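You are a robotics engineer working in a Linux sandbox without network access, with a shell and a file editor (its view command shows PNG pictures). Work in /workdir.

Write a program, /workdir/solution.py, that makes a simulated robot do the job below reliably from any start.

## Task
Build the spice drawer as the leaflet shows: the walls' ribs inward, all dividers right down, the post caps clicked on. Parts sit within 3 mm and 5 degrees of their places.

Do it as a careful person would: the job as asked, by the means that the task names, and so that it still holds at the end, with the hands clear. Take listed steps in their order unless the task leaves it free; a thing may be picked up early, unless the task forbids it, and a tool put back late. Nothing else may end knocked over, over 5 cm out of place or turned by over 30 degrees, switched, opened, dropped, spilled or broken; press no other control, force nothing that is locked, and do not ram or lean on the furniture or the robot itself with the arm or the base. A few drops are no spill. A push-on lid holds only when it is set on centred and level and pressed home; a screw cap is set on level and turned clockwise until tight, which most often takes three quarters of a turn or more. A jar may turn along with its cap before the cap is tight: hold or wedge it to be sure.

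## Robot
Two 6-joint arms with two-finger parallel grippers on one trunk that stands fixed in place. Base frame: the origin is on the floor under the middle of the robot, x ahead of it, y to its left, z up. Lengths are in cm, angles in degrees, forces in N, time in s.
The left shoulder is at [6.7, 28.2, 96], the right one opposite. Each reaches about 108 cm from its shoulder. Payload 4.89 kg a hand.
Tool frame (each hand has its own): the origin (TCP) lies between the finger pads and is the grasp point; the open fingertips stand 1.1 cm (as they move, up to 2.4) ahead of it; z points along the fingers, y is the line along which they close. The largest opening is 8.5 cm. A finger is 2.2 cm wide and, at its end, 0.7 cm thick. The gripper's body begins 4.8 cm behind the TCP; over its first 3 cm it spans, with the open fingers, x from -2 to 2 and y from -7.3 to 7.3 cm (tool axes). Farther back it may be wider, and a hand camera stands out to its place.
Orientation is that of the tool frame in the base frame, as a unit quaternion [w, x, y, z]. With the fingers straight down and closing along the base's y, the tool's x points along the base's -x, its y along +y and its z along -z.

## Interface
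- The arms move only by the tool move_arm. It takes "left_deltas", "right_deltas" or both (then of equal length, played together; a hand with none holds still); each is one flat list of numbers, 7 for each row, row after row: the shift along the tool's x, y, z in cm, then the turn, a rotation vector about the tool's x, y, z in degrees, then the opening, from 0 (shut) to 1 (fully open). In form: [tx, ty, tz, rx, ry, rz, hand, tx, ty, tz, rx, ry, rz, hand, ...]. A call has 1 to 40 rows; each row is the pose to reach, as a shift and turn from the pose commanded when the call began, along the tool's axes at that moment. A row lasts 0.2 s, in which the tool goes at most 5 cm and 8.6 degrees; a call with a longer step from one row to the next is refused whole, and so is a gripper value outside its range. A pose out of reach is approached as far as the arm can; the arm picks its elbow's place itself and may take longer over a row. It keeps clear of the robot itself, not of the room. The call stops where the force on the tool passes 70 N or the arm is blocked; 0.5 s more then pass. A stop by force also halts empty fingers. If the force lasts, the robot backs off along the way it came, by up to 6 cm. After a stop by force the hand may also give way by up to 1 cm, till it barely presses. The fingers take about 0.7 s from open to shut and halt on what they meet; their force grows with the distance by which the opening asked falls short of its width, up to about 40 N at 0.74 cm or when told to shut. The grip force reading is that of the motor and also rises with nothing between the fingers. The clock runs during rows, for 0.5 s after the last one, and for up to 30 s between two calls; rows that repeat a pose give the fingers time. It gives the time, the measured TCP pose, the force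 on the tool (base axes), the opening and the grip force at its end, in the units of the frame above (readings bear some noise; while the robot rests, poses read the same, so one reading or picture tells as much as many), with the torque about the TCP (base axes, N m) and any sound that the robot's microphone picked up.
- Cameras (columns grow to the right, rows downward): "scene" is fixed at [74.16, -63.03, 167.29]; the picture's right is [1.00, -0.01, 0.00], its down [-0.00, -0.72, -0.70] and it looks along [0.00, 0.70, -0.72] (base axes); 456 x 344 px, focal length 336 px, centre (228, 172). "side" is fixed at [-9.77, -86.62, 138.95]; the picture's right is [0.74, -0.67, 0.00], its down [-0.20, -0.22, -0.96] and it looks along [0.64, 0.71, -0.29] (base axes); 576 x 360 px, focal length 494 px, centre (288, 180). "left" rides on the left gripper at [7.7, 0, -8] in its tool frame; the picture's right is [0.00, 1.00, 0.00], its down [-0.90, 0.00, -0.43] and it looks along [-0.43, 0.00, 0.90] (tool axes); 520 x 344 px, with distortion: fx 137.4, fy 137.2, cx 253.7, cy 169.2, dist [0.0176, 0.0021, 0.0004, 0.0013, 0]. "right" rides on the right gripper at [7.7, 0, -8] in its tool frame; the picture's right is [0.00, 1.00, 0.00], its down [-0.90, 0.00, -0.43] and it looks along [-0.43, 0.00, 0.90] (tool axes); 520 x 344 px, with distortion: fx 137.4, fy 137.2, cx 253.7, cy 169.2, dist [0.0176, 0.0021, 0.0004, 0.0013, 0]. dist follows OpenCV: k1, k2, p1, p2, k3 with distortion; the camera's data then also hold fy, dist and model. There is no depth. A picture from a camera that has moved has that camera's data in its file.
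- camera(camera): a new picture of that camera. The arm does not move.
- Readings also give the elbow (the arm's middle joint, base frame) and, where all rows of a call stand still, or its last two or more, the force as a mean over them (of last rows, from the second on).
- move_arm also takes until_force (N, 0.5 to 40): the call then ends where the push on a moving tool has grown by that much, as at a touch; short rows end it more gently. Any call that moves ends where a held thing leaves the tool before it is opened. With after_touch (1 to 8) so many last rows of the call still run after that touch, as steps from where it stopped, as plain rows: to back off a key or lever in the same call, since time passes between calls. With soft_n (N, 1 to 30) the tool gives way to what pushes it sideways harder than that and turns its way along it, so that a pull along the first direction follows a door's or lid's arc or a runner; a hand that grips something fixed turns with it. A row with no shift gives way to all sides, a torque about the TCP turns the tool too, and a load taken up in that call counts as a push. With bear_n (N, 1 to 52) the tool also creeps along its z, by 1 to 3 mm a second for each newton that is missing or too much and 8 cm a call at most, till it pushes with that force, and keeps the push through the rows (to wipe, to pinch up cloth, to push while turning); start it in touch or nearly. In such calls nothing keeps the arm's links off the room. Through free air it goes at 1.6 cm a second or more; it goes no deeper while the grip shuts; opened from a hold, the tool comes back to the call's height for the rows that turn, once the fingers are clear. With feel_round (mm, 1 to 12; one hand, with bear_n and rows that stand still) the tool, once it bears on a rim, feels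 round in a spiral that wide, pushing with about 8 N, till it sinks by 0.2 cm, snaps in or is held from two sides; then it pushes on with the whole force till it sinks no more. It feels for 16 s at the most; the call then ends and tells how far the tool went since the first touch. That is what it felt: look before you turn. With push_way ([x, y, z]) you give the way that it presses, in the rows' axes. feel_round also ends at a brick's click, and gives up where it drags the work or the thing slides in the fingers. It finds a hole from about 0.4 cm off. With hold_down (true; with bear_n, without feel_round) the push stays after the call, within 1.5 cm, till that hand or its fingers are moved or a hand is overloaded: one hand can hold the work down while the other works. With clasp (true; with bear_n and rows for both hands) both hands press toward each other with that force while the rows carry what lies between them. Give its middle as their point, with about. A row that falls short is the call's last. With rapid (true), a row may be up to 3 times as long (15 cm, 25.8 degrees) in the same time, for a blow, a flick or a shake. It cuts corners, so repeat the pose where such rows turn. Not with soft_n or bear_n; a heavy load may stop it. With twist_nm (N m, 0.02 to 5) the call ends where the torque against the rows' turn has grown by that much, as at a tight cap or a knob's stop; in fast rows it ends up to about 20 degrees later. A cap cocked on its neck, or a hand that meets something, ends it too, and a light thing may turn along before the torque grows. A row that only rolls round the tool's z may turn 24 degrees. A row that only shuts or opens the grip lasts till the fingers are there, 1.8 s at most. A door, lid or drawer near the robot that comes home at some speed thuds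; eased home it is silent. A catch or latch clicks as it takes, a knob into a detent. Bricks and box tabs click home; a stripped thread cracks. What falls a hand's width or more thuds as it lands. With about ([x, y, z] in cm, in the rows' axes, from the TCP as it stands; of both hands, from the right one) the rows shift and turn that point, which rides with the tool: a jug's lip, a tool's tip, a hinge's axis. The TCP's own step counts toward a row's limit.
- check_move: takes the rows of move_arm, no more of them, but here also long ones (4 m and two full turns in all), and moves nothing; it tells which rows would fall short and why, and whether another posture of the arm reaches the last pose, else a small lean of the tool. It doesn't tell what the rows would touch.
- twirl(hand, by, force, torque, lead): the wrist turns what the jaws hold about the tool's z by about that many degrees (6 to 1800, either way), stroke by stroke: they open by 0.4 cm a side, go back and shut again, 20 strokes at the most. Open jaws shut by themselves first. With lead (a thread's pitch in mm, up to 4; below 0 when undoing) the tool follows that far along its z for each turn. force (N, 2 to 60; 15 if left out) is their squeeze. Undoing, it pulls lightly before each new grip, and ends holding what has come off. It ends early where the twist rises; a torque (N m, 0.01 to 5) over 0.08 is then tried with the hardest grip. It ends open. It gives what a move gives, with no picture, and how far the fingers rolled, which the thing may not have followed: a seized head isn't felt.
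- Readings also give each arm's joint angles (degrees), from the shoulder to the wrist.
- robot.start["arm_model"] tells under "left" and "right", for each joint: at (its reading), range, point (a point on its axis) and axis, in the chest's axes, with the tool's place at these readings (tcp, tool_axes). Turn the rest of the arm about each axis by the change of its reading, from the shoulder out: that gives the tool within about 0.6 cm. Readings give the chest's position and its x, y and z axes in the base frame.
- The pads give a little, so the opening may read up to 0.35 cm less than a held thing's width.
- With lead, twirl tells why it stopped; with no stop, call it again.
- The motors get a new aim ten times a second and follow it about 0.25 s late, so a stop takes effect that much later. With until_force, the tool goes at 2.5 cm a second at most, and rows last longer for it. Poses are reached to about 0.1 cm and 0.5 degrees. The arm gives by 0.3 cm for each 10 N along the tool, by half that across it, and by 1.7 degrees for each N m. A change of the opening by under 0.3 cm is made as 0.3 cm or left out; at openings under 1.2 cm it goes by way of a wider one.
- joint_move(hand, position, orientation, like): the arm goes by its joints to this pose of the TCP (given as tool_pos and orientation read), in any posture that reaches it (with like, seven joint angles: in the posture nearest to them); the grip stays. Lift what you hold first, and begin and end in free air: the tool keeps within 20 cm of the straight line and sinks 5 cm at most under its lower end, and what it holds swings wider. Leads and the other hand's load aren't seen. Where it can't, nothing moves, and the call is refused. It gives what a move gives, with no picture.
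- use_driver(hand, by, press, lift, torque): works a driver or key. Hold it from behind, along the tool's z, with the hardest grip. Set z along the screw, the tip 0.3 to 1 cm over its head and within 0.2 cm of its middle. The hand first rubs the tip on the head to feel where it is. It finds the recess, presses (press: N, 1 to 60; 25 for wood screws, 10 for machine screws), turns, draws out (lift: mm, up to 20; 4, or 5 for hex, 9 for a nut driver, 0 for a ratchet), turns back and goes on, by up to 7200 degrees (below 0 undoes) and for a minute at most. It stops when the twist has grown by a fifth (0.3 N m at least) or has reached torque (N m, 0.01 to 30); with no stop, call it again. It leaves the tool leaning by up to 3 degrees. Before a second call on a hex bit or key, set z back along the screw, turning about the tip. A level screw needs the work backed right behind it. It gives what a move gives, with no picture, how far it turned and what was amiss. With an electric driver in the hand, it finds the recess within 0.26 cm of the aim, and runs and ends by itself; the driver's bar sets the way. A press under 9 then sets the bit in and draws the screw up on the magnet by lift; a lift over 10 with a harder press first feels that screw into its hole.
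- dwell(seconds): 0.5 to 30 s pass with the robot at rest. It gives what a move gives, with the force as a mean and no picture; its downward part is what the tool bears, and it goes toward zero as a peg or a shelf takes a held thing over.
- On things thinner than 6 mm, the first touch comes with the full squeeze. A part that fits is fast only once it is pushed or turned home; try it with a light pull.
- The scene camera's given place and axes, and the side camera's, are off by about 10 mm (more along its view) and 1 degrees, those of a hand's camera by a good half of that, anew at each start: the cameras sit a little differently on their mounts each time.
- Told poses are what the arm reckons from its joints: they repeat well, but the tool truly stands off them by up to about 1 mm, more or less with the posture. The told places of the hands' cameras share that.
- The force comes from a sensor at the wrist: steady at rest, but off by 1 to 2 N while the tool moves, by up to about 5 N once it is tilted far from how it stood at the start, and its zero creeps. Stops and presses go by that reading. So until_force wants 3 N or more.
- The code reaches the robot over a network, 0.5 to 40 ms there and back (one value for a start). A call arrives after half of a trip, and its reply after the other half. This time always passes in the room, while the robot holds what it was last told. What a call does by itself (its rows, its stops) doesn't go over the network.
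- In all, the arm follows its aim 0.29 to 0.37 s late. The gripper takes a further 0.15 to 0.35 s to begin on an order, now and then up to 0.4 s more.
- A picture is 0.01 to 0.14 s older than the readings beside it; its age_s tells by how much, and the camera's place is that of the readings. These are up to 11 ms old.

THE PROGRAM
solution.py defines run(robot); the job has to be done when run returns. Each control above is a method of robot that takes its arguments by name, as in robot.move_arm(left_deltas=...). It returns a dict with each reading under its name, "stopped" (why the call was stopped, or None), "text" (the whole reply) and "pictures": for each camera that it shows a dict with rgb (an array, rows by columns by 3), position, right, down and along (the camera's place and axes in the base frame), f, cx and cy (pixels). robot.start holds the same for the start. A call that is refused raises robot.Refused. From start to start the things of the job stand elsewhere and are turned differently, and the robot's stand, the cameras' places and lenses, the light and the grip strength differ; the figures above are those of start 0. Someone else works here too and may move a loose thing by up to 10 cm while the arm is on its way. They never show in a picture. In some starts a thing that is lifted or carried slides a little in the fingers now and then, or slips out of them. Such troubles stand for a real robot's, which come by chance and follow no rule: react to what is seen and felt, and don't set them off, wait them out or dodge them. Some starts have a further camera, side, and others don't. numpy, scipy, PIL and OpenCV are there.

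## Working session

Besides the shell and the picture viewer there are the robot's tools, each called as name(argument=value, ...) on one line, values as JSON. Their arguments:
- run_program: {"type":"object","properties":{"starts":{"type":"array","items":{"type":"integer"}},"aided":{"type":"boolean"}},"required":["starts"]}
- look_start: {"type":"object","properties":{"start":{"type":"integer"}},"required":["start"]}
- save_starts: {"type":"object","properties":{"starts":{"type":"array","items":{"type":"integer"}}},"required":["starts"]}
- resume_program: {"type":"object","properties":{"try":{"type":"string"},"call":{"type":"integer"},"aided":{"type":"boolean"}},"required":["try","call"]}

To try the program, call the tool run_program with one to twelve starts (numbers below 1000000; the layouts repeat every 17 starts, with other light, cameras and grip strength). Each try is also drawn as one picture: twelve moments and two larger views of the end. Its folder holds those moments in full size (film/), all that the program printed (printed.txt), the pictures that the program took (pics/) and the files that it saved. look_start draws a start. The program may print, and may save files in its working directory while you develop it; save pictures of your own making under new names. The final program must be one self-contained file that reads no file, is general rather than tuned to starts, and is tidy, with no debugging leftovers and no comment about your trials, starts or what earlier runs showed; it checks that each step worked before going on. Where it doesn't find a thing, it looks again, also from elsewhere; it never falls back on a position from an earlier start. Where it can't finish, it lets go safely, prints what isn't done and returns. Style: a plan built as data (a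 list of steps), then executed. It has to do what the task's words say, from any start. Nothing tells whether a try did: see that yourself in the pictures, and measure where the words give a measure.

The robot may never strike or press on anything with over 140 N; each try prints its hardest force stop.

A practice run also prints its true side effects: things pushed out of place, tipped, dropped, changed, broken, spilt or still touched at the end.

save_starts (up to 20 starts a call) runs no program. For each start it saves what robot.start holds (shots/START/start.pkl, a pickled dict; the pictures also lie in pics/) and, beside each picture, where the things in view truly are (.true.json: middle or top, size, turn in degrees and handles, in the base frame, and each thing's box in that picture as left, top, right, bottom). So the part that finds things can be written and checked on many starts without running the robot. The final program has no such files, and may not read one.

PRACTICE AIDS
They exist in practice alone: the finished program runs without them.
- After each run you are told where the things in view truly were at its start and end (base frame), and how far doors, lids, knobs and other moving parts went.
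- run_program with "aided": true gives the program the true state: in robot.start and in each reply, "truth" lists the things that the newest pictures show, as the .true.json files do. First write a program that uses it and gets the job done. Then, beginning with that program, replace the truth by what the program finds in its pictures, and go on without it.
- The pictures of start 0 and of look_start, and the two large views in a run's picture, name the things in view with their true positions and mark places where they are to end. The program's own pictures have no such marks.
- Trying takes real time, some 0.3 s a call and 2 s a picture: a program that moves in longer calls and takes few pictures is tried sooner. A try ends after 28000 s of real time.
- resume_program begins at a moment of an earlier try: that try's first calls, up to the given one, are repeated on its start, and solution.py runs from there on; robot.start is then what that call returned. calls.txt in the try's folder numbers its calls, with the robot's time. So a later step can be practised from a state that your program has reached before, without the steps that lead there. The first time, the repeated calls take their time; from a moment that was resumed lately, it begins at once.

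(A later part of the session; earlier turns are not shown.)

View /workdir/v/a.png

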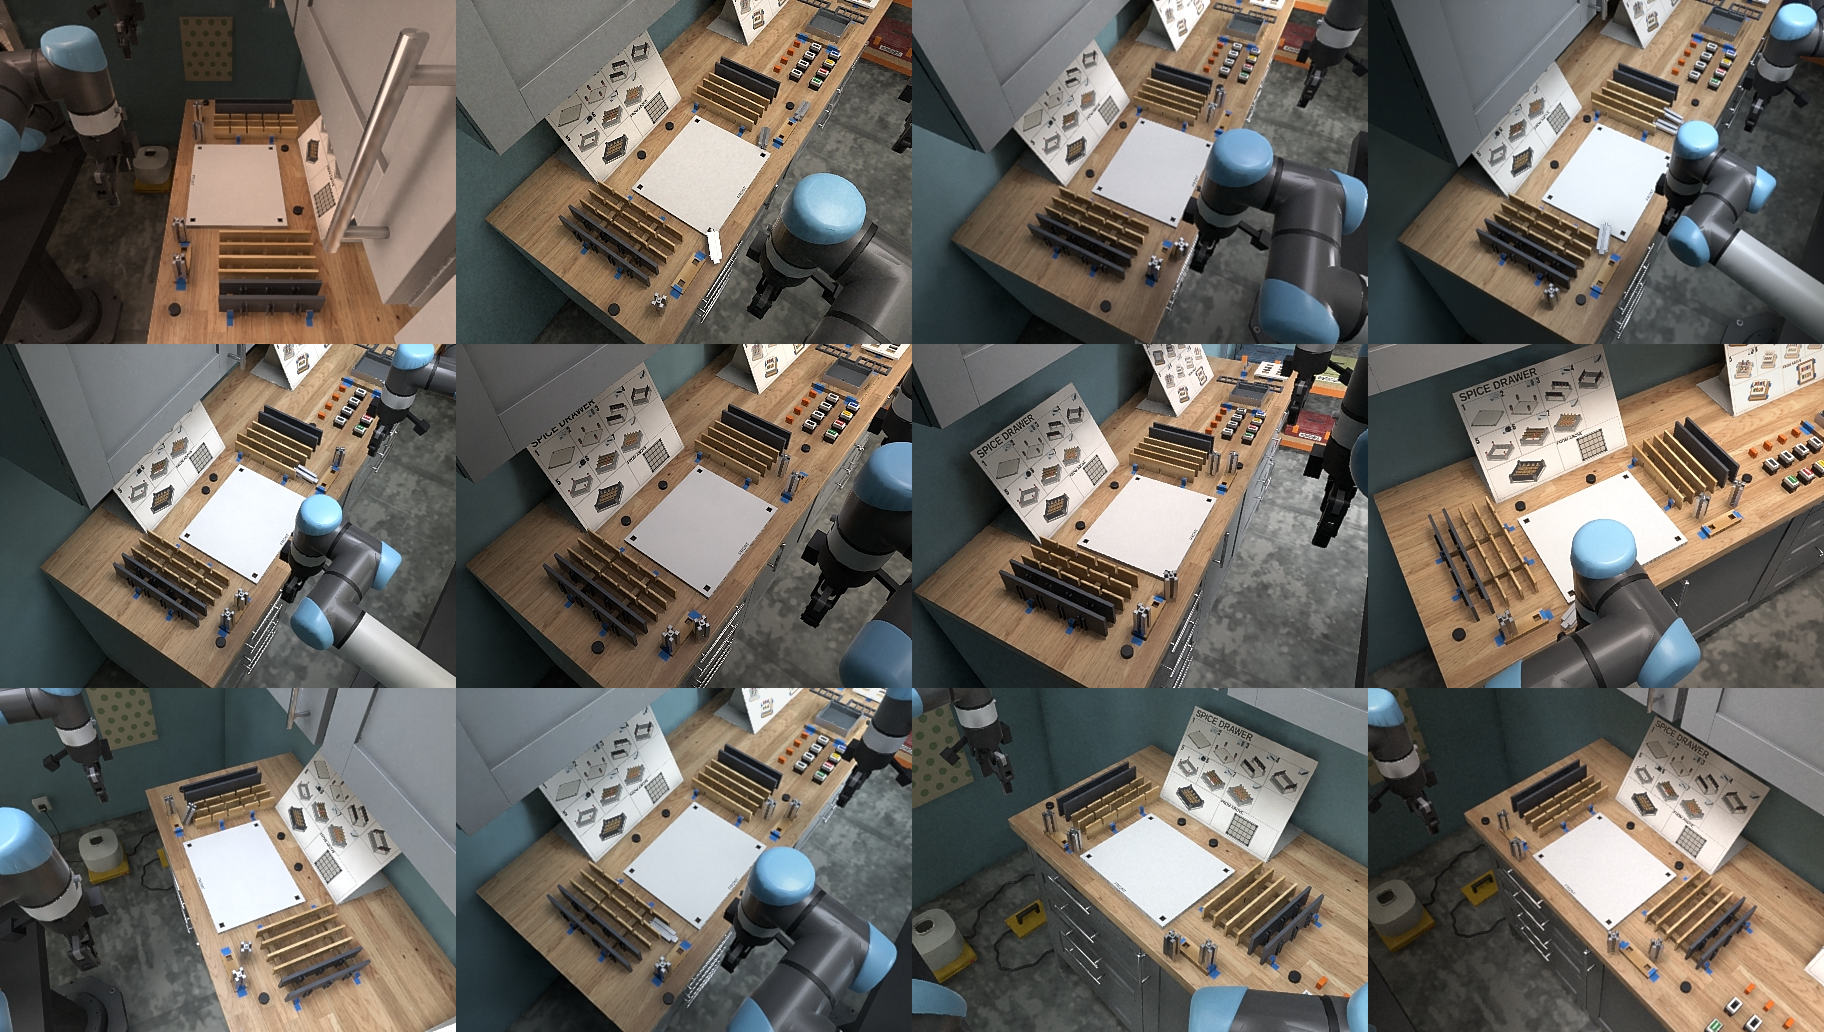

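```bash
cd /workdir; python3 -c "
import json,glob,pickle
for s in range(17):
    seen={}
    for f in glob.glob(f'shots/{s}/pics/*.true.json'):
        for t in json.load(open(f))['things']:
            seen[(t['name'],tuple(t['centre']))]=t
    d=pickle.load(open(f'shots/{s}/start.pkl','rb'))
    if s<10: continue
    print('start',s,d['left_tool_pos'],d['right_tool_pos'],d['left_orientation'],d['right_orientation'],list(d['pictures']))
    for n in sorted(set(k[0] for k in seen)):
        print('  ',n,[ (*t['centre'],t['yaw'],t['tilt']) for k,t in sorted(seen.items()) if k[0]==n])
"
python3 -c "
import pickle
for s in range(17):
    d=pickle.load(open(f'shots/{s}/start.pkl','rb'))
    p=d['pictures']
    print(s,d['left_orientation'],d['right_orientation'],d['left_joint angles'],d['right_joint angles'],[(c,p[c]['rgb'].shape[:2],p[c]['f']) for c in p], p['left'].get('dist'),p['left']['cx'],p['left']['cy'],p['right']['cx'],p['left'].get('model'))
"; python3 -c "
import numpy,scipy,cv2,PIL;print(numpy.__version__,scipy.__version__,cv2.__version__,PIL.__version__)"; python3 -c "import matplotlib" ; python3 -c "import mujoco"; which gcc g++
```

```text
start 10 [47.79, 29.32, 124.2] [38.58, -58.77, 124.67] [-0.001, 0.0, 1.0, 0.0] [0.0, 0.0, 1.0, 0.0] ['scene', 'right', 'left', 'side']
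   corner post [(60.0, -15.5, 95.5, -85.0, 0), (63.8, -23.0, 95.9, -90.0, 0), (63.8, 39.0, 95.9, -90.0, 0), (64.7, 28.2, 95.5, -158.0, 0)]
   cross divider [(84.3, -24.3, 94.1, 0.0, 0), (84.3, -20.7, 94.1, 0.0, 0), (84.3, -17.1, 94.1, 0.0, 0), (84.3, -13.5, 94.1, 0.0, 0)]
   long divider [(84.3, 29.5, 94.1, 0.0, 0), (84.3, 33.1, 94.1, 0.0, 0), (84.3, 36.7, 94.1, 0.0, 0)]
   long wall [(84.3, 40.7, 95.1, 0.0, 0), (84.3, 44.3, 95.1, 0.0, 0)]
   post cap [(70.9, 50.6, 91.6, 40.0, 0)]
   short wall [(84.3, -31.9, 95.1, -180.0, 0), (84.3, -28.3, 95.1, -180.0, 0)]
start 11 [44.04, 17.72, 124.1] [37.57, -62.03, 122.84] [-0.001, 0.0, 1.0, 0.0] [0.001, 0.0, 1.0, 0.0] ['scene', 'right', 'left', 'side']
   corner post [(65.4, 17.9, 95.5, 91.0, 0), (65.9, -23.0, 95.5, -40.0, 0), (68.8, 29.0, 95.9, -90.0, 0), (72.6, -31.7, 95.5, 54.0, 0)]
   cross divider [(89.3, -34.3, 94.1, 0.0, 0), (89.3, -30.7, 94.1, 0.0, 0), (89.3, -27.1, 94.1, 0.0, 0), (89.3, -23.5, 94.1, 0.0, 0)]
   long divider [(89.3, 19.5, 94.1, 0.0, 0), (89.3, 23.1, 94.1, 0.0, 0), (89.4, 26.7, 94.1, 0.0, 0)]
   long wall [(89.3, 30.7, 95.1, 0.0, 0), (89.3, 34.3, 95.1, 0.0, 0)]
   post cap [(66.1, 36.9, 91.6, 175.0, 0)]
   short wall [(89.3, -41.9, 95.1, -180.0, 0), (89.3, -38.3, 95.1, -180.0, 0)]
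start 12 [49.06, 27.08, 118.56] [40.57, -56.29, 119.19] [0.0, 0.0, 1.0, 0.0] [0.0, 0.0, 1.0, 0.0] ['scene', 'right', 'left', 'side']
   corner post [(66.7, 33.4, 95.5, -40.0, 0), (68.8, 44.0, 95.9, -90.0, 0), (69.0, -27.4, 92.4, 30.0, 90), (75.2, -13.3, 92.4, 79.0, 90)]
   cross divider [(89.3, -19.3, 94.1, 0.0, 0), (89.3, -8.5, 94.1, 0.0, 0), (89.4, -15.9, 94.1, 0.0, 6), (89.4, -12.1, 94.1, 0.0, 0)]
   long divider [(89.3, 34.5, 94.1, 0.0, 0), (89.3, 38.1, 94.1, 0.0, 0), (89.3, 41.7, 94.1, 0.0, 0)]
   long wall [(89.3, 45.6, 95.1, 0.0, 0), (89.3, 49.2, 95.1, 0.0, 0)]
   post cap [(75.8, 54.3, 91.6, -42.0, 0)]
   short wall [(89.3, -26.9, 95.1, 180.0, 0), (89.3, -23.3, 95.1, 180.0, 0)]
start 13 [54.62, 42.84, 119.0] [41.39, -55.52, 115.84] [0.0, 0.0, 1.0, 0.0] [0.001, -0.001, 1.0, -0.002] ['scene', 'right', 'left', 'side']
   corner post [(63.8, -11.5, 95.9, -90.0, 0), (63.8, 44.0, 95.9, -90.0, 0), (64.5, -22.0, 95.5, 73.0, 0), (71.3, 36.3, 92.4, -91.0, 90)]
   cross divider [(84.3, -19.3, 94.1, 0.0, 0), (84.3, -15.7, 94.1, 0.0, 0), (84.3, -12.1, 94.1, 0.0, 0), (84.3, -8.5, 94.1, 0.0, 0)]
   long divider [(84.3, 34.5, 94.1, 0.0, 0), (84.3, 41.7, 94.1, 0.0, 0), (84.5, 38.1, 94.1, 0.0, 0)]
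   long wall [(84.3, 45.7, 95.1, 0.0, 0), (84.3, 49.3, 95.1, 0.0, 0)]
   post cap [(77.1, 54.6, 91.6, 111.0, 0)]
   short wall [(84.3, -26.9, 95.1, -180.0, 0), (84.3, -23.3, 95.1, -180.0, 0)]
start 14 [49.04, 27.12, 125.32] [53.81, -15.63, 115.93] [0.0, 0.0, 1.0, 0.0] [0.0, -0.001, 1.0, -0.001] ['scene', 'right', 'left', 'side']
   corner post [(62.6, -39.2, 92.4, 120.0, 90), (63.8, 34.0, 95.9, -90.0, 0), (67.9, 22.1, 92.4, -13.0, 90), (68.8, -20.1, 95.5, 41.0, 0)]
   cross divider [(84.3, -29.3, 94.1, 0.0, 0), (84.3, -25.7, 94.1, 0.0, 0), (84.3, -22.1, 94.1, 0.0, 0), (84.3, -18.5, 94.1, 0.0, 0)]
   long divider [(83.8, 28.1, 94.1, 0.0, 0), (84.3, 24.5, 94.1, -1.0, 0), (84.3, 31.7, 94.1, 0.0, 0)]
   long wall [(84.3, 35.6, 95.1, 0.0, 0), (84.3, 39.2, 95.1, 0.0, 0)]
   post cap [(66.5, 44.3, 91.6, 116.0, 0)]
   short wall [(84.3, -36.9, 95.1, 180.0, 0), (84.3, -33.3, 95.1, 180.0, 0)]
start 15 [52.29, 20.17, 119.04] [56.11, -23.74, 116.68] [0.0, 0.001, 1.0, 0.0] [-0.001, -0.003, 1.0, 0.0] ['scene', 'right', 'left', 'side']
   corner post [(61.7, 23.5, 95.5, 34.0, 0), (63.8, -28.0, 95.9, -90.0, 0), (63.8, 34.0, 95.9, -90.0, 0), (64.2, -16.1, 93.8, 173.0, 84)]
   cross divider [(84.3, -29.3, 94.1, 0.0, 0), (84.3, -25.7, 94.1, 0.0, 0), (84.3, -22.1, 94.1, 0.0, 0), (84.3, -18.5, 94.1, 0.0, 0)]
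   long divider [(84.3, 24.5, 94.1, 0.0, 0), (84.3, 28.1, 94.1, 0.0, 0), (84.3, 31.7, 94.1, 0.0, 0)]
   long wall [(84.3, 35.6, 95.1, 0.0, 0), (84.3, 39.2, 95.1, 0.0, 0)]
   post cap [(71.6, 44.7, 91.6, 17.0, 0)]
   short wall [(84.3, -36.9, 95.1, 180.0, 0), (84.3, -33.3, 95.1, 180.0, 0)]
start 16 [53.49, 16.81, 117.58] [49.21, -26.97, 122.88] [0.0, 0.0, 1.0, 0.0] [0.0, 0.001, 1.0, 0.0] ['scene', 'right', 'left', 'side']
   corner post [(62.6, -27.8, 95.5, 174.0, 0), (63.8, 24.0, 95.9, -90.0, 0), (68.2, -44.0, 95.5, 163.0, 0), (68.6, 18.1, 95.1, 92.0, 33)]
   cross divider [(84.3, -39.3, 94.1, 0.0, 0), (84.3, -35.7, 94.1, 0.0, 0), (84.3, -32.1, 94.1, 0.0, 0), (84.3, -28.5, 94.1, 0.0, 0)]
   long divider [(84.3, 14.5, 94.1, 0.0, 0), (84.3, 21.7, 94.1, 0.0, 0), (84.7, 18.1, 94.1, 0.0, 0)]
   long wall [(84.3, 25.6, 95.1, 0.0, 0), (84.3, 29.2, 95.1, 0.0, 0)]
   post cap [(71.1, 34.3, 91.6, 131.0, 0)]
   short wall [(84.3, -46.9, 95.1, 180.0, 0), (84.3, -43.3, 95.1, 180.0, 0)]
0 [0.0, 0.001, 1.0, 0.0] [0.0, 0.001, 1.0, 0.0] [-3.0, -10.3, 0.0, 85.3, 74.9, 90.0, -3.1] [12.9, 3.5, 0.0, 80.3, 83.8, 90.0, 12.9] [('scene', (344, 456), 335.7), ('right', (344, 520), 137.4), ('left', (344, 520), 137.4), ('side', (360, 576), 494.5)] [0.0176 0.0021 0.0004 0.0013 0.    ] 253.7 169.2 253.7 radial
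1 [-0.001, 0.001, 1.0, 0.0] [0.0, 0.0, 1.0, 0.0] [8.2, -0.6, 0.0, 79.1, 78.5, 90.0, 8.1] [12.1, -9.7, 0.0, 83.5, 73.8, 90.0, 12.1] [('scene', (344, 456), 367.4), ('right', (344, 520), 137.4), ('left', (344, 520), 137.4), ('side', (360, 576), 423.3)] [0.0176 0.0021 0.0004 0.0013 0.    ] 253.7 169.2 253.7 radial
2 [0.0, 0.001, 1.0, 0.0] [0.0, 0.0, 1.0, 0.0] [-5.3, -2.7, 0.0, 86.7, 84.0, 90.0, -5.4] [19.2, -2.9, 0.0, 81.5, 78.6, 90.0, 19.2] [('scene', (344, 456), 345.4), ('right', (344, 520), 137.4), ('left', (344, 520), 137.4), ('side', (360, 576), 494.5)] [0.0176 0.0021 0.0004 0.0013 0.    ] 253.7 169.2 253.7 radial
3 [0.001, 0.002, 1.0, 0.0] [0.0, 0.0, 1.0, 0.0] [10.5, 0.7, 0.0, 87.1, 87.9, 90.0, 10.3] [21.5, -0.2, 0.0, 77.7, 77.5, 90.0, 21.4] [('scene', (344, 456), 472.6), ('right', (344, 520), 137.4), ('left', (344, 520), 137.4), ('side', (360, 576), 433.4)] [0.0176 0.0021 0.0004 0.0013 0.    ] 253.7 169.2 253.7 radial
4 [-0.002, 0.001, 1.0, 0.0] [0.0, 0.001, 1.0, 0.0] [5.1, -4.4, 0.0, 89.3, 84.7, 90.0, 5.1] [9.6, 0.7, 0.0, 78.9, 79.6, 90.0, 9.7] [('scene', (344, 456), 472.6), ('right', (344, 520), 137.4), ('left', (344, 520), 137.4), ('side', (360, 576), 494.5)] [0.0176 0.0021 0.0004 0.0013 0.    ] 253.7 169.2 253.7 radial
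5 [0.0, 0.0, 1.0, 0.0] [0.001, 0.0, 1.0, 0.001] [10.4, -11.0, 0.0, 83.4, 72.4, 90.0, 10.4] [20.2, -2.0, 0.0, 81.0, 79.1, 90.0, 20.1] [('scene', (344, 456), 404.7), ('right', (344, 520), 137.4), ('left', (344, 520), 137.4), ('side', (360, 576), 494.5)] [0.0176 0.0021 0.0004 0.0013 0.    ] 253.7 169.2 253.7 radial
6 [0.0, 0.001, 1.0, -0.001] [0.0, 0.002, 1.0, 0.001] [27.1, -7.6, 0.0, 80.7, 73.1, 90.0, 27.0] [0.9, -7.3, 0.0, 84.8, 77.4, 89.9, 1.1] [('scene', (344, 456), 379.5), ('right', (344, 520), 137.4), ('left', (344, 520), 137.4), ('side', (360, 576), 482.9)] [0.0176 0.0021 0.0004 0.0013 0.    ] 253.7 169.2 253.7 radial
7 [0.0, 0.001, 1.0, 0.0] [0.0, 0.0, 1.0, 0.0] [0.5, -9.0, 0.0, 96.8, 87.8, 90.0, 0.5] [-43.8, -17.1, 0.0, 101.6, 84.5, 90.0, -43.8] [('scene', (344, 456), 472.6), ('right', (344, 520), 137.4), ('left', (344, 520), 137.4), ('side', (360, 576), 463.7)] [0.0176 0.0021 0.0004 0.0013 0.    ] 253.7 169.2 253.7 radial
8 [0.0, 0.001, 1.0, 0.0] [0.0, 0.001, 1.0, 0.0] [6.4, -2.7, 0.0, 83.3, 80.6, 90.0, 6.4] [14.1, -7.4, 0.0, 80.7, 73.3, 90.0, 14.2] [('scene', (344, 456), 337.5), ('right', (344, 520), 137.4), ('left', (344, 520), 137.4), ('side', (360, 576), 494.5)] [0.0176 0.0021 0.0004 0.0013 0.    ] 253.7 169.2 253.7 radial
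9 [0.0, 0.0, 1.0, 0.0] [0.0, -0.001, 1.0, 0.0] [5.8, -4.0, 0.0, 92.0, 88.0, 90.0, 5.9] [8.3, -1.2, 0.0, 84.8, 83.7, 90.0, 8.2] [('scene', (344, 456), 356.8), ('right', (344, 520), 137.4), ('left', (344, 520), 137.4), ('side', (360, 576), 429.0)] [0.0176 0.0021 0.0004 0.0013 0.    ] 253.7 169.2 253.7 radial
10 [-0.001, 0.0, 1.0, 0.0] [0.0, 0.0, 1.0, 0.0] [-1.0, -8.4, 0.0, 83.1, 74.6, 90.0, -1.0] [-48.7, -17.9, 0.0, 89.4, 71.5, 90.0, -48.7] [('scene', (344, 456), 472.6), ('right', (344, 520), 137.4), ('left', (344, 520), 137.4), ('side', (360, 576), 494.5)] [0.0176 0.0021 0.0004 0.0013 0.    ] 253.7 169.2 253.7 radial
11 [-0.001, 0.0, 1.0, 0.0] [0.001, 0.0, 1.0, 0.0] [15.3, -6.4, 0.0, 81.5, 75.0, 90.0, 15.3] [-53.4, -17.7, 0.0, 92.1, 74.5, 90.0, -53.5] [('scene', (344, 456), 430.5), ('right', (344, 520), 137.4), ('left', (344, 520), 137.4), ('side', (360, 576), 485.6)] [0.0176 0.0021 0.0004 0.0013 0.    ] 253.7 169.2 253.7 radial
12 [0.0, 0.0, 1.0, 0.0] [0.0, 0.0, 1.0, 0.0] [2.0, -7.3, 0.0, 90.5, 83.3, 90.0, 2.0] [-43.4, -18.7, 0.0, 98.2, 79.5, 90.0, -43.4] [('scene', (344, 456), 472.6), ('right', (344, 520), 137.4), ('left', (344, 520), 137.4), ('side', (360, 576), 494.5)] [0.0176 0.0021 0.0004 0.0013 0.    ] 253.7 169.2 253.7 radial
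13 [0.0, 0.0, 1.0, 0.0] [0.001, -0.001, 1.0, -0.002] [-17.0, -2.9, 0.0, 85.9, 83.0, 90.0, -17.0] [-41.6, -18.7, 0.0, 103.2, 84.7, 90.1, -41.7] [('scene', (344, 456), 408.0), ('right', (344, 520), 137.4), ('left', (344, 520), 137.4), ('side', (360, 576), 494.5)] [0.0176 0.0021 0.0004 0.0013 0.    ] 253.7 169.2 253.7 radial
14 [0.0, 0.0, 1.0, 0.0] [0.0, -0.001, 1.0, -0.001] [1.9, -5.5, 0.0, 78.8, 73.4, 90.0, 1.9] [14.7, 5.2, 0.0, 82.2, 87.3, 90.1, 14.6] [('scene', (344, 456), 326.5), ('right', (344, 520), 137.4), ('left', (344, 520), 137.4), ('side', (360, 576), 494.5)] [0.0176 0.0021 0.0004 0.0013 0.    ] 253.7 169.2 253.7 radial
15 [0.0, 0.001, 1.0, 0.0] [-0.001, -0.003, 1.0, 0.0] [10.0, 0.6, 0.0, 82.4, 83.0, 90.0, 10.0] [5.5, 3.4, 0.0, 83.0, 86.3, 90.0, 5.2] [('scene', (344, 456), 338.2), ('right', (344, 520), 137.4), ('left', (344, 520), 137.4), ('side', (360, 576), 475.7)] [0.0176 0.0021 0.0004 0.0013 0.    ] 253.7 169.2 253.7 radial
16 [0.0, 0.0, 1.0, 0.0] [0.0, 0.001, 1.0, 0.0] [13.5, 4.0, 0.0, 81.0, 85.1, 90.0, 13.5] [2.2, -6.0, 0.0, 83.0, 77.0, 90.0, 2.3] [('scene', (344, 456), 439.2), ('right', (344, 520), 137.4), ('left', (344, 520), 137.4), ('side', (360, 576), 494.5)] [0.0176 0.0021 0.0004 0.0013 0.    ] 253.7 169.2 253.7 radial
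2.3.5 1.16.1 4.12.0 12.3.0Traceback (most recent call last):
  File "<string>", line 1, in <module>
    import matplotlib
ModuleNotFoundError: No module named 'matplotlib'
which: no gcc in (/usr/local/sbin:/usr/local/bin:/usr/sbin:/usr/bin:/sbin:/bin)
which: no g++ in (/usr/local/sbin:/usr/local/bin:/usr/sbin:/usr/bin:/sbin:/bin)
```

look_start(start=3)

```text
clock: 0.0
left_tool_pos: [52.45, 19.74, 115.78]
left_orientation: [0.001, 0.002, 1.0, 0.0]
left_wrist_force: [0.0, 0.0, 0.0]
left_ft_torque: [0.0, 0.0, 0.0]
left_finger_gap: 8.51
left_finger_force: 0.1
left_joint angles: [10.5, 0.7, 0.0, 87.1, 87.9, 90.0, 10.3]
left_elbow: [6.4, 41.19, 138.49]
right_tool_pos: [45.88, -11.9, 122.79]
right_orientation: [0.0, 0.0, 1.0, 0.0]
right_wrist_force: [0.0, 0.0, 0.0]
right_ft_torque: [0.0, 0.0, 0.0]
right_finger_gap: 8.51
right_finger_force: 0.1
right_joint angles: [21.5, -0.2, 0.0, 77.7, 77.5, 90.0, 21.4]
right_elbow: [5.62, -41.39, 138.51]
chest position: [0.0, -0.01, 95.99]
chest axes: [[1.0, -0.0004, 0.0], [0.0004, 1.0, 0.0], [0.0, 0.0, 1.0]]
pictures: runs/002_start3/pics/000_scene.png, runs/002_start3/pics/000_right.png, runs/002_start3/pics/000_left.png, runs/002_start3/pics/000_side.png
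```

```bash
cd /workdir; python3 -c "import mujoco; print(mujoco.__version__)"; python3 -c "
from PIL import Image
W=Image.new('RGB',(576*3,360*3))
for i,s in enumerate([1,2,3,4,7,8,12,15,16]):
    W.paste(Image.open(f'shots/{s}/pics/000_side.png'),((i%3)*576,(i//3)*360))
W.save('v/a.png')"
```

```text
3.10.0
```

View /workdir/v/a.png

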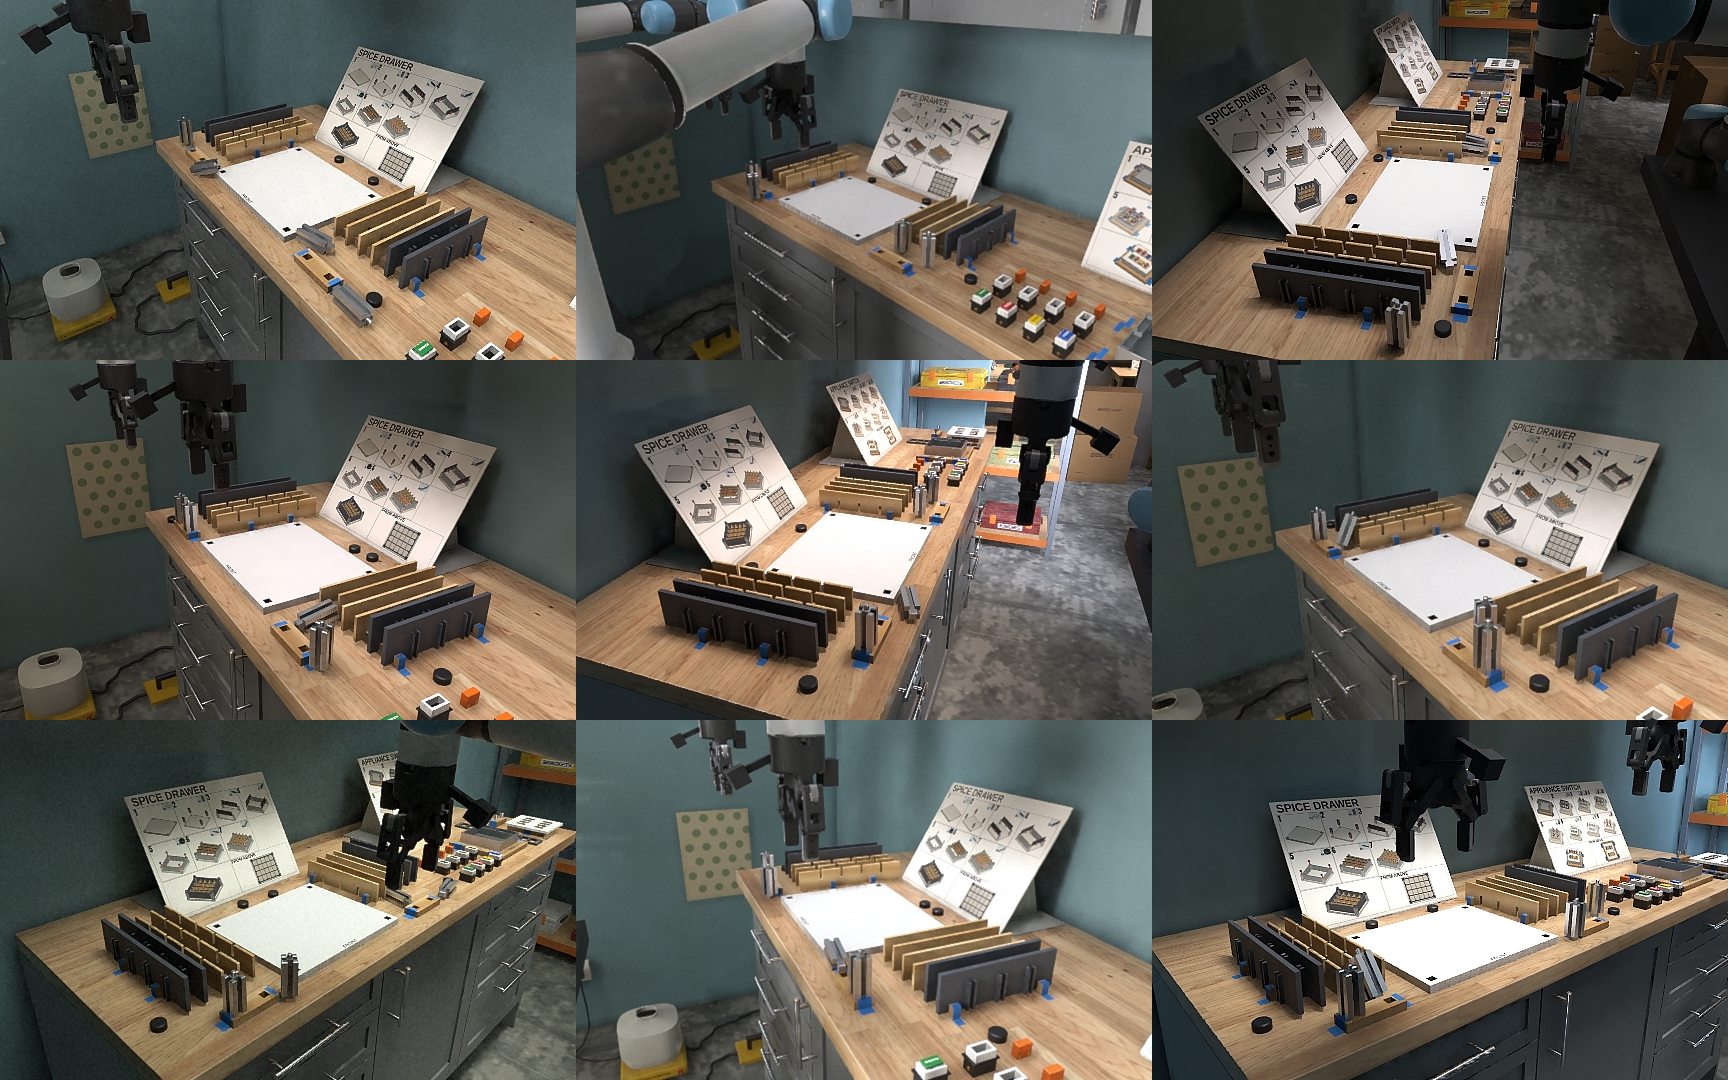

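View /workdir/runs/002_start3/pics/000_scene.png

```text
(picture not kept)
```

```bash
cd /workdir; mkdir -p dev; cat > dev/lib0.py <<'E'
import numpy as np, pickle, time, cv2
from scipy.spatial.transform import Rotation as Rot
def quat_R(q): return Rot.from_quat([q[1],q[2],q[3],q[0]]).as_matrix()
def rz(a): return Rot.from_euler('z',a,degrees=True).as_matrix()
def ry(a): return Rot.from_euler('y',a,degrees=True).as_matrix()
def rx(a): return Rot.from_euler('x',a,degrees=True).as_matrix()
DOWN=np.diag([-1.,1.,-1.])
class Arm:
    def __init__(s,robot,name):
        s.robot,s.name=robot,name; s.r=robot.start; s.sync(); s.open=min(1,s.r[name+'_finger_gap']/8.5)
    def sync(s):
        s.p=np.array(s.r[s.name+'_tool_pos']); s.R=quat_R(s.r[s.name+'_orientation'])
    def get(s,k): return np.array(s.r[s.name+'_'+k])
    def go(s,p=None,R=None,o=None,step=4.0,turn=8.0,hold=0,**kw):
        p=s.p if p is None else np.array(p,float); R=s.R if R is None else R; o=s.open if o is None else o
        while True:
            d=s.R.T@(p-s.p); w=Rot.from_matrix(s.R.T@R).as_rotvec(degrees=True)
            n=max(1,int(np.ceil(max(np.linalg.norm(d)/step,np.linalg.norm(w)/turn))))
            m=min(n,40-hold)
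            rows=[[*(d*k/n),*(w*k/n),o] for k in range(1,m+1)]
            if m==n: rows+=[rows[-1]]*hold
            s.r=s.robot.move_arm(**{s.name+'_deltas':[float(x) for r in rows for x in r]},**kw)
            s.open=o
            if s.r['stopped']: s.sync(); return s.r
            s.p=s.p+s.R@(d*m/n); s.R=s.R@Rot.from_rotvec(w*m/n,degrees=True).as_matrix()
            if m==n: return s.r
N=[0]
def snap(robot,cam,tag):
    r=robot.camera(camera=cam); N[0]+=1
    pickle.dump(r,open(f'{tag}.pkl','wb'))
    return r
E
cat dev/lib0.py > solution.py; cat >> solution.py <<'E'
def run(robot):
    L=Arm(robot,'left'); Rr=Arm(robot,'right')
    t=time.time()
    r=L.go([70,10,118],DOWN)
    print(r['text']); print(r.keys(), r['pictures'].keys(), time.time()-t)
    r=snap(robot,'left','a'); print(r['text'],r.keys(), r.get('truth'))
    L.go([88,8,112],ry(-25)@DOWN); snap(robot,'left','leaf'); print(L.r['text'])
    L.go([75,8,112],DOWN); snap(robot,'left','b')
    L.go([75,8,102],DOWN); snap(robot,'left','c')
    L.go([72,20,110],DOWN); 
    L.go([70,28.4,104],DOWN); snap(robot,'left','d')
    L.go([70,39,104],DOWN); snap(robot,'left','e')
    L.go([84,35,104],DOWN); snap(robot,'left','f')
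    L.go([84,47,104],DOWN); snap(robot,'left','g')
    L.go([60,35,115],DOWN)
    Rr.go([70,-15,110],DOWN)
    Rr.go([68,-12.4,104],DOWN); snap(robot,'right','h')
    Rr.go([84,-20,104],DOWN); snap(robot,'right','i')
    Rr.go([84,-36,104],DOWN); snap(robot,'right','j')
    Rr.go([84,-36,104],rz(90)@DOWN); snap(robot,'right','k'); print(Rr.r['text'])
    Rr.go([60,-36,115],DOWN)
E
```

```text
(no output)
```

run_program(starts=[0], aided=true)

```text
start 0: the program ran to its end; ended at 31 s after 28 calls; force stops 0; side effects: none; picture: runs/003_start0/film.png
truly, at the start (base frame, cm): corner post middle [64.7, 28.4, 95.5], turned -40.0 degrees; corner post middle [62.5, -12.4, 95.5], turned -6.0 degrees; corner post middle [63.8, 39.0, 95.9], turned -90.0 degrees; corner post middle [63.8, -23.0, 95.9], turned -90.0 degrees; long wall middle [84.3, 40.6, 95.1], turned 0.0 degrees; short wall middle [84.3, -28.3, 95.1], turned 180.0 degrees; long wall middle [84.3, 44.2, 95.1], turned 0.0 degrees; short wall middle [84.3, -31.9, 95.1], turned 180.0 degrees; long divider middle [84.3, 29.5, 94.1], turned 0.0 degrees; long divider middle [84.3, 33.1, 94.1], turned 0.0 degrees; long divider middle [84.3, 36.7, 94.1], turned 0.0 degrees; cross divider middle [84.3, -13.5, 94.1], turned 0.0 degrees; cross divider middle [84.3, -17.1, 94.1], turned 0.0 degrees; cross divider middle [84.3, -20.7, 94.1], turned 0.0 degrees; cross divider middle [84.3, -24.3, 94.1], turned 0.0 degrees; post cap middle [65.9, 51.6, 91.6], turned 171.0 degrees
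truly, at the end (base frame, cm): corner post middle [64.7, 28.4, 95.5], turned -40.0 degrees; corner post middle [62.5, -12.4, 95.5], turned -6.0 degrees; corner post middle [63.8, 39.0, 95.9], turned -90.0 degrees; corner post middle [63.8, -23.0, 95.9], turned -90.0 degrees; long wall middle [84.3, 40.6, 95.1], turned 0.0 degrees; short wall middle [84.3, -28.3, 95.1], turned 180.0 degrees; long wall middle [84.3, 44.2, 95.1], turned 0.0 degrees; short wall middle [84.3, -31.9, 95.1], turned 180.0 degrees; long divider middle [84.3, 29.5, 94.1], turned 0.0 degrees; long divider middle [84.3, 33.1, 94.1], turned 0.0 degrees; long divider middle [84.3, 36.7, 94.1], turned 0.0 degrees; cross divider middle [84.3, -13.5, 94.1], turned 0.0 degrees; cross divider middle [84.3, -17.1, 94.1], turned 0.0 degrees; cross divider middle [84.3, -20.7, 94.1], turned 0.0 degrees; cross divider middle [84.3, -24.3, 94.1], turned 0.0 degrees; post cap middle [65.9, 51.6, 91.6], turned 171.0 degrees
6, 96.6]}, {'name': 'long divider', 'centre': [84.3, 33.1, 94.1], 'size': [29.0, 0.6, 5.0], 'yaw': 0.0, 'tilt': 0, 'foot_top_z': [91.6, 96.6]}, {'name': 'long divider', 'centre': [84.3, 36.7, 94.1], 'size': [29.0, 0.6, 5.0], 'yaw': 0.0, 'tilt': 0, 'foot_top_z': [91.6, 96.6]}, {'name': 'cross divider', 'centre': [84.3, -13.5, 94.1], 'size': [23.0, 0.6, 5.0], 'yaw': 0.0, 'tilt': 0, 'foot_top_z': [91.6, 96.6]}, {'name': 'cross divider', 'centre': [84.3, -17.1, 94.1], 'size': [23.0, 0.6, 5.0], 'yaw': 0.0, 'tilt': 0, 'foot_top_z': [91.6, 96.6]}, {'name': 'cross divider', 'centre': [84.3, -20.7, 94.1], 'size': [23.0, 0.6, 5.0], 'yaw': 0.0, 'tilt': 0, 'foot_top_z': [91.6, 96.6]}, {'name': 'cross divider', 'centre': [84.3, -24.3, 94.1], 'size': [23.0, 0.6, 5.0], 'yaw': 0.0, 'tilt': 0, 'foot_top_z':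 [91.6, 96.6]}, {'name': 'post cap', 'centre': [65.9, 51.6, 91.6], 'size': [2.8, 2.8, 1.3], 'yaw': 171.0, 'tilt': 0, 'foot_top_z': [91.0, 92.3]}]
clock: 4.0
left_tool_pos: [87.96, 8.0, 112.03]
left_orientation: [0.215, 0.0, 0.977, 0.001]
left_wrist_force: [0.6, 1.7, 1.1]
left_ft_torque: [-0.28, 0.13, -0.12]
left_finger_gap: 8.51
left_finger_force: 0.1
left_joint angles: [15.6, 45.3, 0.0, 38.7, 108.0, 96.6, 14.2]
left_elbow: [34.9, 33.19, 125.91]
right_tool_pos: [53.26, -17.47, 118.39]
right_orientation: [0.0, 0.001, 1.0, 0.0]
right_wrist_force: [-0.3, -0.4, 0.4]
right_ft_torque: [0.04, -0.03, 0.0]
right_finger_gap: 8.51
right_finger_force: 0.0
right_joint angles: [12.9, 3.5, 0.0, 80.4, 83.8, 90.0, 12.9]
right_elbow: [8.41, -40.71, 138.4]
left joints allow a turn about the tool's z of: [190.0, -160.0]
chest position: [-0.03, 0.01, 96.02]
chest axes: [[1.0, 0.0, 0.0001], [0.0, 1.0, 0.0], [-0.0001, 0.0, 1.0]]
clock: 27.7
left_tool_pos: [60.04, 35.05, 114.99]
left_orientation: [-0.001, 0.001, 1.0, 0.0]
left_wrist_force: [0.4, 0.3, 0.5]
left_ft_torque: [-0.08, 0.05, -0.01]
left_finger_gap: 8.51
left_finger_force: 0.1
left_joint angles: [-6.9, 4.9, 0.0, 83.8, 88.7, 90.0, -7.0]
left_elbow: [9.7, 41.71, 138.31]
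right_tool_pos: [84.02, -35.92, 103.98]
right_orientation: [0.001, 0.708, -0.707, -0.001]
right_wrist_force: [-0.4, -0.3, 0.2]
right_ft_torque: [0.04, -0.06, -0.01]
right_finger_gap: 8.51
right_finger_force: 0.2
right_joint angles: [-5.4, 41.2, 0.0, 48.4, 89.4, 90.0, -95.5]
right_elbow: [33.91, -43.92, 128.0]
right joints allow a turn about the tool's z of: [270.0, -80.0]
chest position: [-0.02, 0.01, 96.02]
chest axes: [[1.0, 0.0, 0.0], [0.0, 1.0, 0.0], [0.0, 0.0, 1.0]]
```

```bash
cd /workdir; ls runs/003_start0 runs/003_start0/pics; cat runs/003_start0/calls.txt | head -20; head -c 2500 runs/003_start0/printed.txt
```

```text
runs/003_start0:
a.pkl
b.pkl
c.pkl
calls.txt
d.pkl
e.pkl
f.pkl
film
film.png
g.pkl
h.pkl
i.pkl
j.pkl
k.pkl
leaf.pkl
pics
printed.txt
solution.py

runs/003_start0/pics:
000_left.json
000_left.png
000_right.json
000_right.png
000_scene.json
000_scene.png
000_side.json
000_side.png
002_left.json
002_left.png
004_left.json
004_left.png
007_left.json
007_left.png
009_left.json
009_left.png
012_left.json
012_left.png
015_left.json
015_left.png
017_left.json
017_left.png
019_left.json
019_left.png
024_right.json
024_right.png
026_right.json
026_right.png
029_right.json
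029_right.png
031_right.json
031_right.png
1 2.3 s move_arm
2 2.3 s camera
3 4.0 s move_arm
4 4.0 s camera
5 5.6 s move_arm
6 5.6 s camera
7 6.9 s move_arm
8 6.9 s camera
9 8.4 s move_arm
10 9.6 s move_arm
11 9.7 s camera
12 10.9 s move_arm
13 11.0 s camera
14 13.3 s move_arm
15 13.3 s camera
16 15.5 s move_arm
17 15.5 s camera
18 18.6 s move_arm
19 20.3 s move_arm
20 21.4 s move_arm
clock: 2.3
left_tool_pos: [69.97, 9.95, 117.97]
left_orientation: [-0.001, 0.001, 1.0, 0.002]
left_wrist_force: [-0.1, 0.2, 0.4]
left_ft_torque: [-0.05, 0.02, 0.0]
left_finger_gap: 8.51
left_finger_force: 0.0
left_joint angles: [15.8, 32.0, 0.0, 43.0, 74.9, 90.1, 15.7]
left_elbow: [27.5, 35.19, 132.1]
right_tool_pos: [53.25, -17.47, 118.4]
right_orientation: [0.0, 0.001, 1.0, -0.001]
right_wrist_force: [-0.4, -0.3, 0.6]
right_ft_torque: [0.02, -0.05, 0.0]
right_finger_gap: 8.51
right_finger_force: 0.0
right_joint angles: [12.9, 3.5, 0.0, 80.3, 83.8, 90.1, 12.9]
right_elbow: [8.41, -40.71, 138.4]
left joints allow a turn about the tool's z of: [190.0, -160.0]
chest position: [-0.03, -0.0, 96.02]
chest axes: [[1.0, -0.0001, 0.0001], [0.0001, 1.0, 0.0001], [-0.0001, -0.0001, 1.0]]
dict_keys(['stopped', 'text', 'clock', 'left_tool_pos', 'left_orientation', 'left_wrist_force', 'left_ft_torque', 'left_finger_gap', 'left_finger_force', 'left_joint angles', 'left_elbow', 'right_tool_pos', 'right_orientation', 'right_wrist_force', 'right_ft_torque', 'right_finger_gap', 'right_finger_force', 'right_joint angles', 'right_elbow', "left joints allow a turn about the tool's z of", 'chest position', 'chest axes', 'truth', 'pictures']) dict_keys([]) 1.0921993255615234
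taken dict_keys(['stopped', 'text', 'taken', 'truth', 'pictures']) [{'name': 'corner post', 'centre': [64.7, 28.4, 95.5], 'size': [2.8, 2.8, 9.1], 'yaw': -40.0, 'tilt': 0, 'foot_top_z': [91.0, 100.1]}, {'name': 'corner post', 'centre': [62.5, -12.4, 95.5], 'size': [2.8, 2.8, 9.1], 'yaw': -6.0, 'tilt': 0, 'foot_top_z': [91.0, 100.1]}, {'name': 'corner post', 'centre': [63.8, 39.0, 95.9], 'size': [2.8, 2.8, 9.1], 'yaw': -90.0, 'tilt': 0, 'foot_top_z': [91.4, 100.5]}, {'name': 'corner post', 'centre': [63.8, -23.0, 95.9], 'size': [2.8, 2.8, 9.1], 'yaw': -90.0, 'tilt': 0, 'foot_top_z': [91.4, 100.5]}, {'name': 'long wall', 'centre': [84.3, 40.6, 95.1], 'size': [28.6, 1.5, 7.0], 'yaw': 0.0, 'tilt': 0, 'foot_top_z': [91.6, 98.6]}, {'name': 'short wall', 'centre': [84.3, -28.3, 95.1], 'size': [22.6, 1.5, 7.0], 'yaw': 180.0, 'tilt': 0, 'foot_top_z': [91.6, 98.6]}, {'name': 'long wall', 'centre': [84.3, 44.2, 95.1], 'size': [28.6, 1.5, 7.0], 'yaw': 0.0, 'tilt': 0, 'foot_top_z': [91.6, 98.6]}, {'name': 'short wall', 'centre': [84.3, -31.9, 95.1], 'size': [22.6, 1.5, 7.0], 'yaw': 180.0, 'tilt': 0, 'foot_top_z': [91.6, 98.6]}, {'name': 'long divider', 'centre': [84.3, 29.5, 94.1], 'size': [29.0, 0.6, 5.0], 'yaw': 0.0, '
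```

View /workdir/runs/003_start0/film.png

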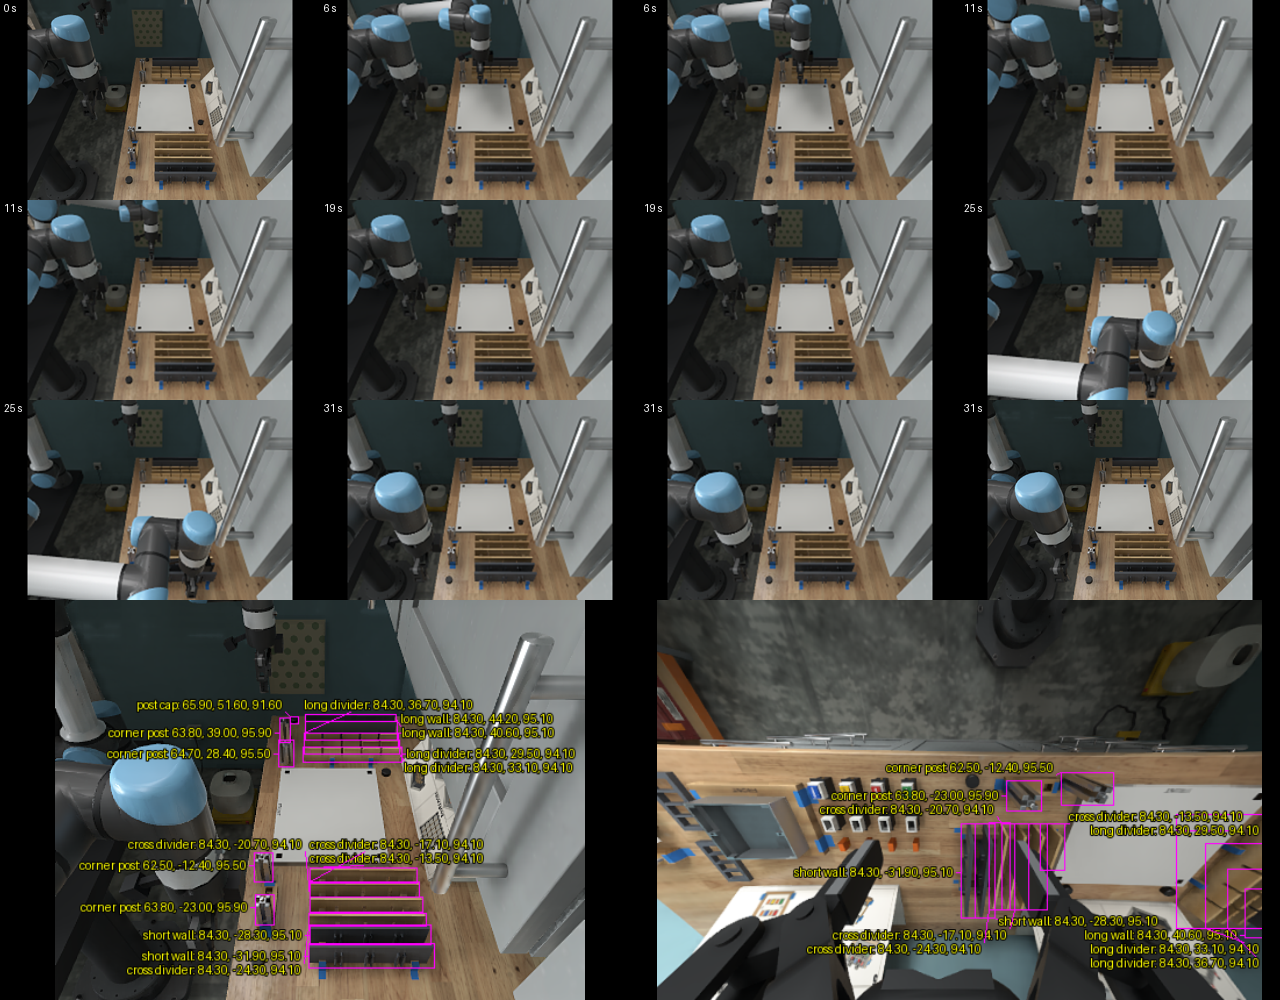

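```bash
cd /workdir; cat > mont.py <<'E'
import sys,pickle
from PIL import Image, ImageDraw
import numpy as np
def load(f):
    if f.endswith('.pkl'):
        r=pickle.load(open(f,'rb')); p=list(r['pictures'].values())[0]; return Image.fromarray(p['rgb'])
    return Image.open(f).convert('RGB')
# mont.py out scale cols [crop=l,t,r,b] files...
out,s,cols=sys.argv[1],float(sys.argv[2]),int(sys.argv[3]); fs=sys.argv[4:]; crop=None
if fs[0].startswith('crop='): crop=tuple(map(int,fs[0][5:].split(','))); fs=fs[1:]
ims=[load(f) for f in fs]
if crop: ims=[i.crop(crop) for i in ims]
ims=[i.resize((int(i.width*s),int(i.height*s)),Image.BICUBIC) for i in ims]
w=max(i.width for i in ims);h=max(i.height for i in ims)
W=Image.new('RGB',(w*cols,h*((len(ims)+cols-1)//cols)))
for k,i in enumerate(ims):
    ImageDraw.Draw(i).text((3,3),fs[k].split('/')[-1],fill=(255,255,0))
    W.paste(i,((k%cols)*w,(k//cols)*h))
W.save(out)
E
cd runs/003_start0; python3 ../../mont.py ../../v/a.png 1.8 2 leaf.pkl b.pkl d.pkl e.pkl;  python3 ../../mont.py ../../v/b.png 1.8 2 f.pkl g.pkl i.pkl j.pkl
```

```text
(no output)
```

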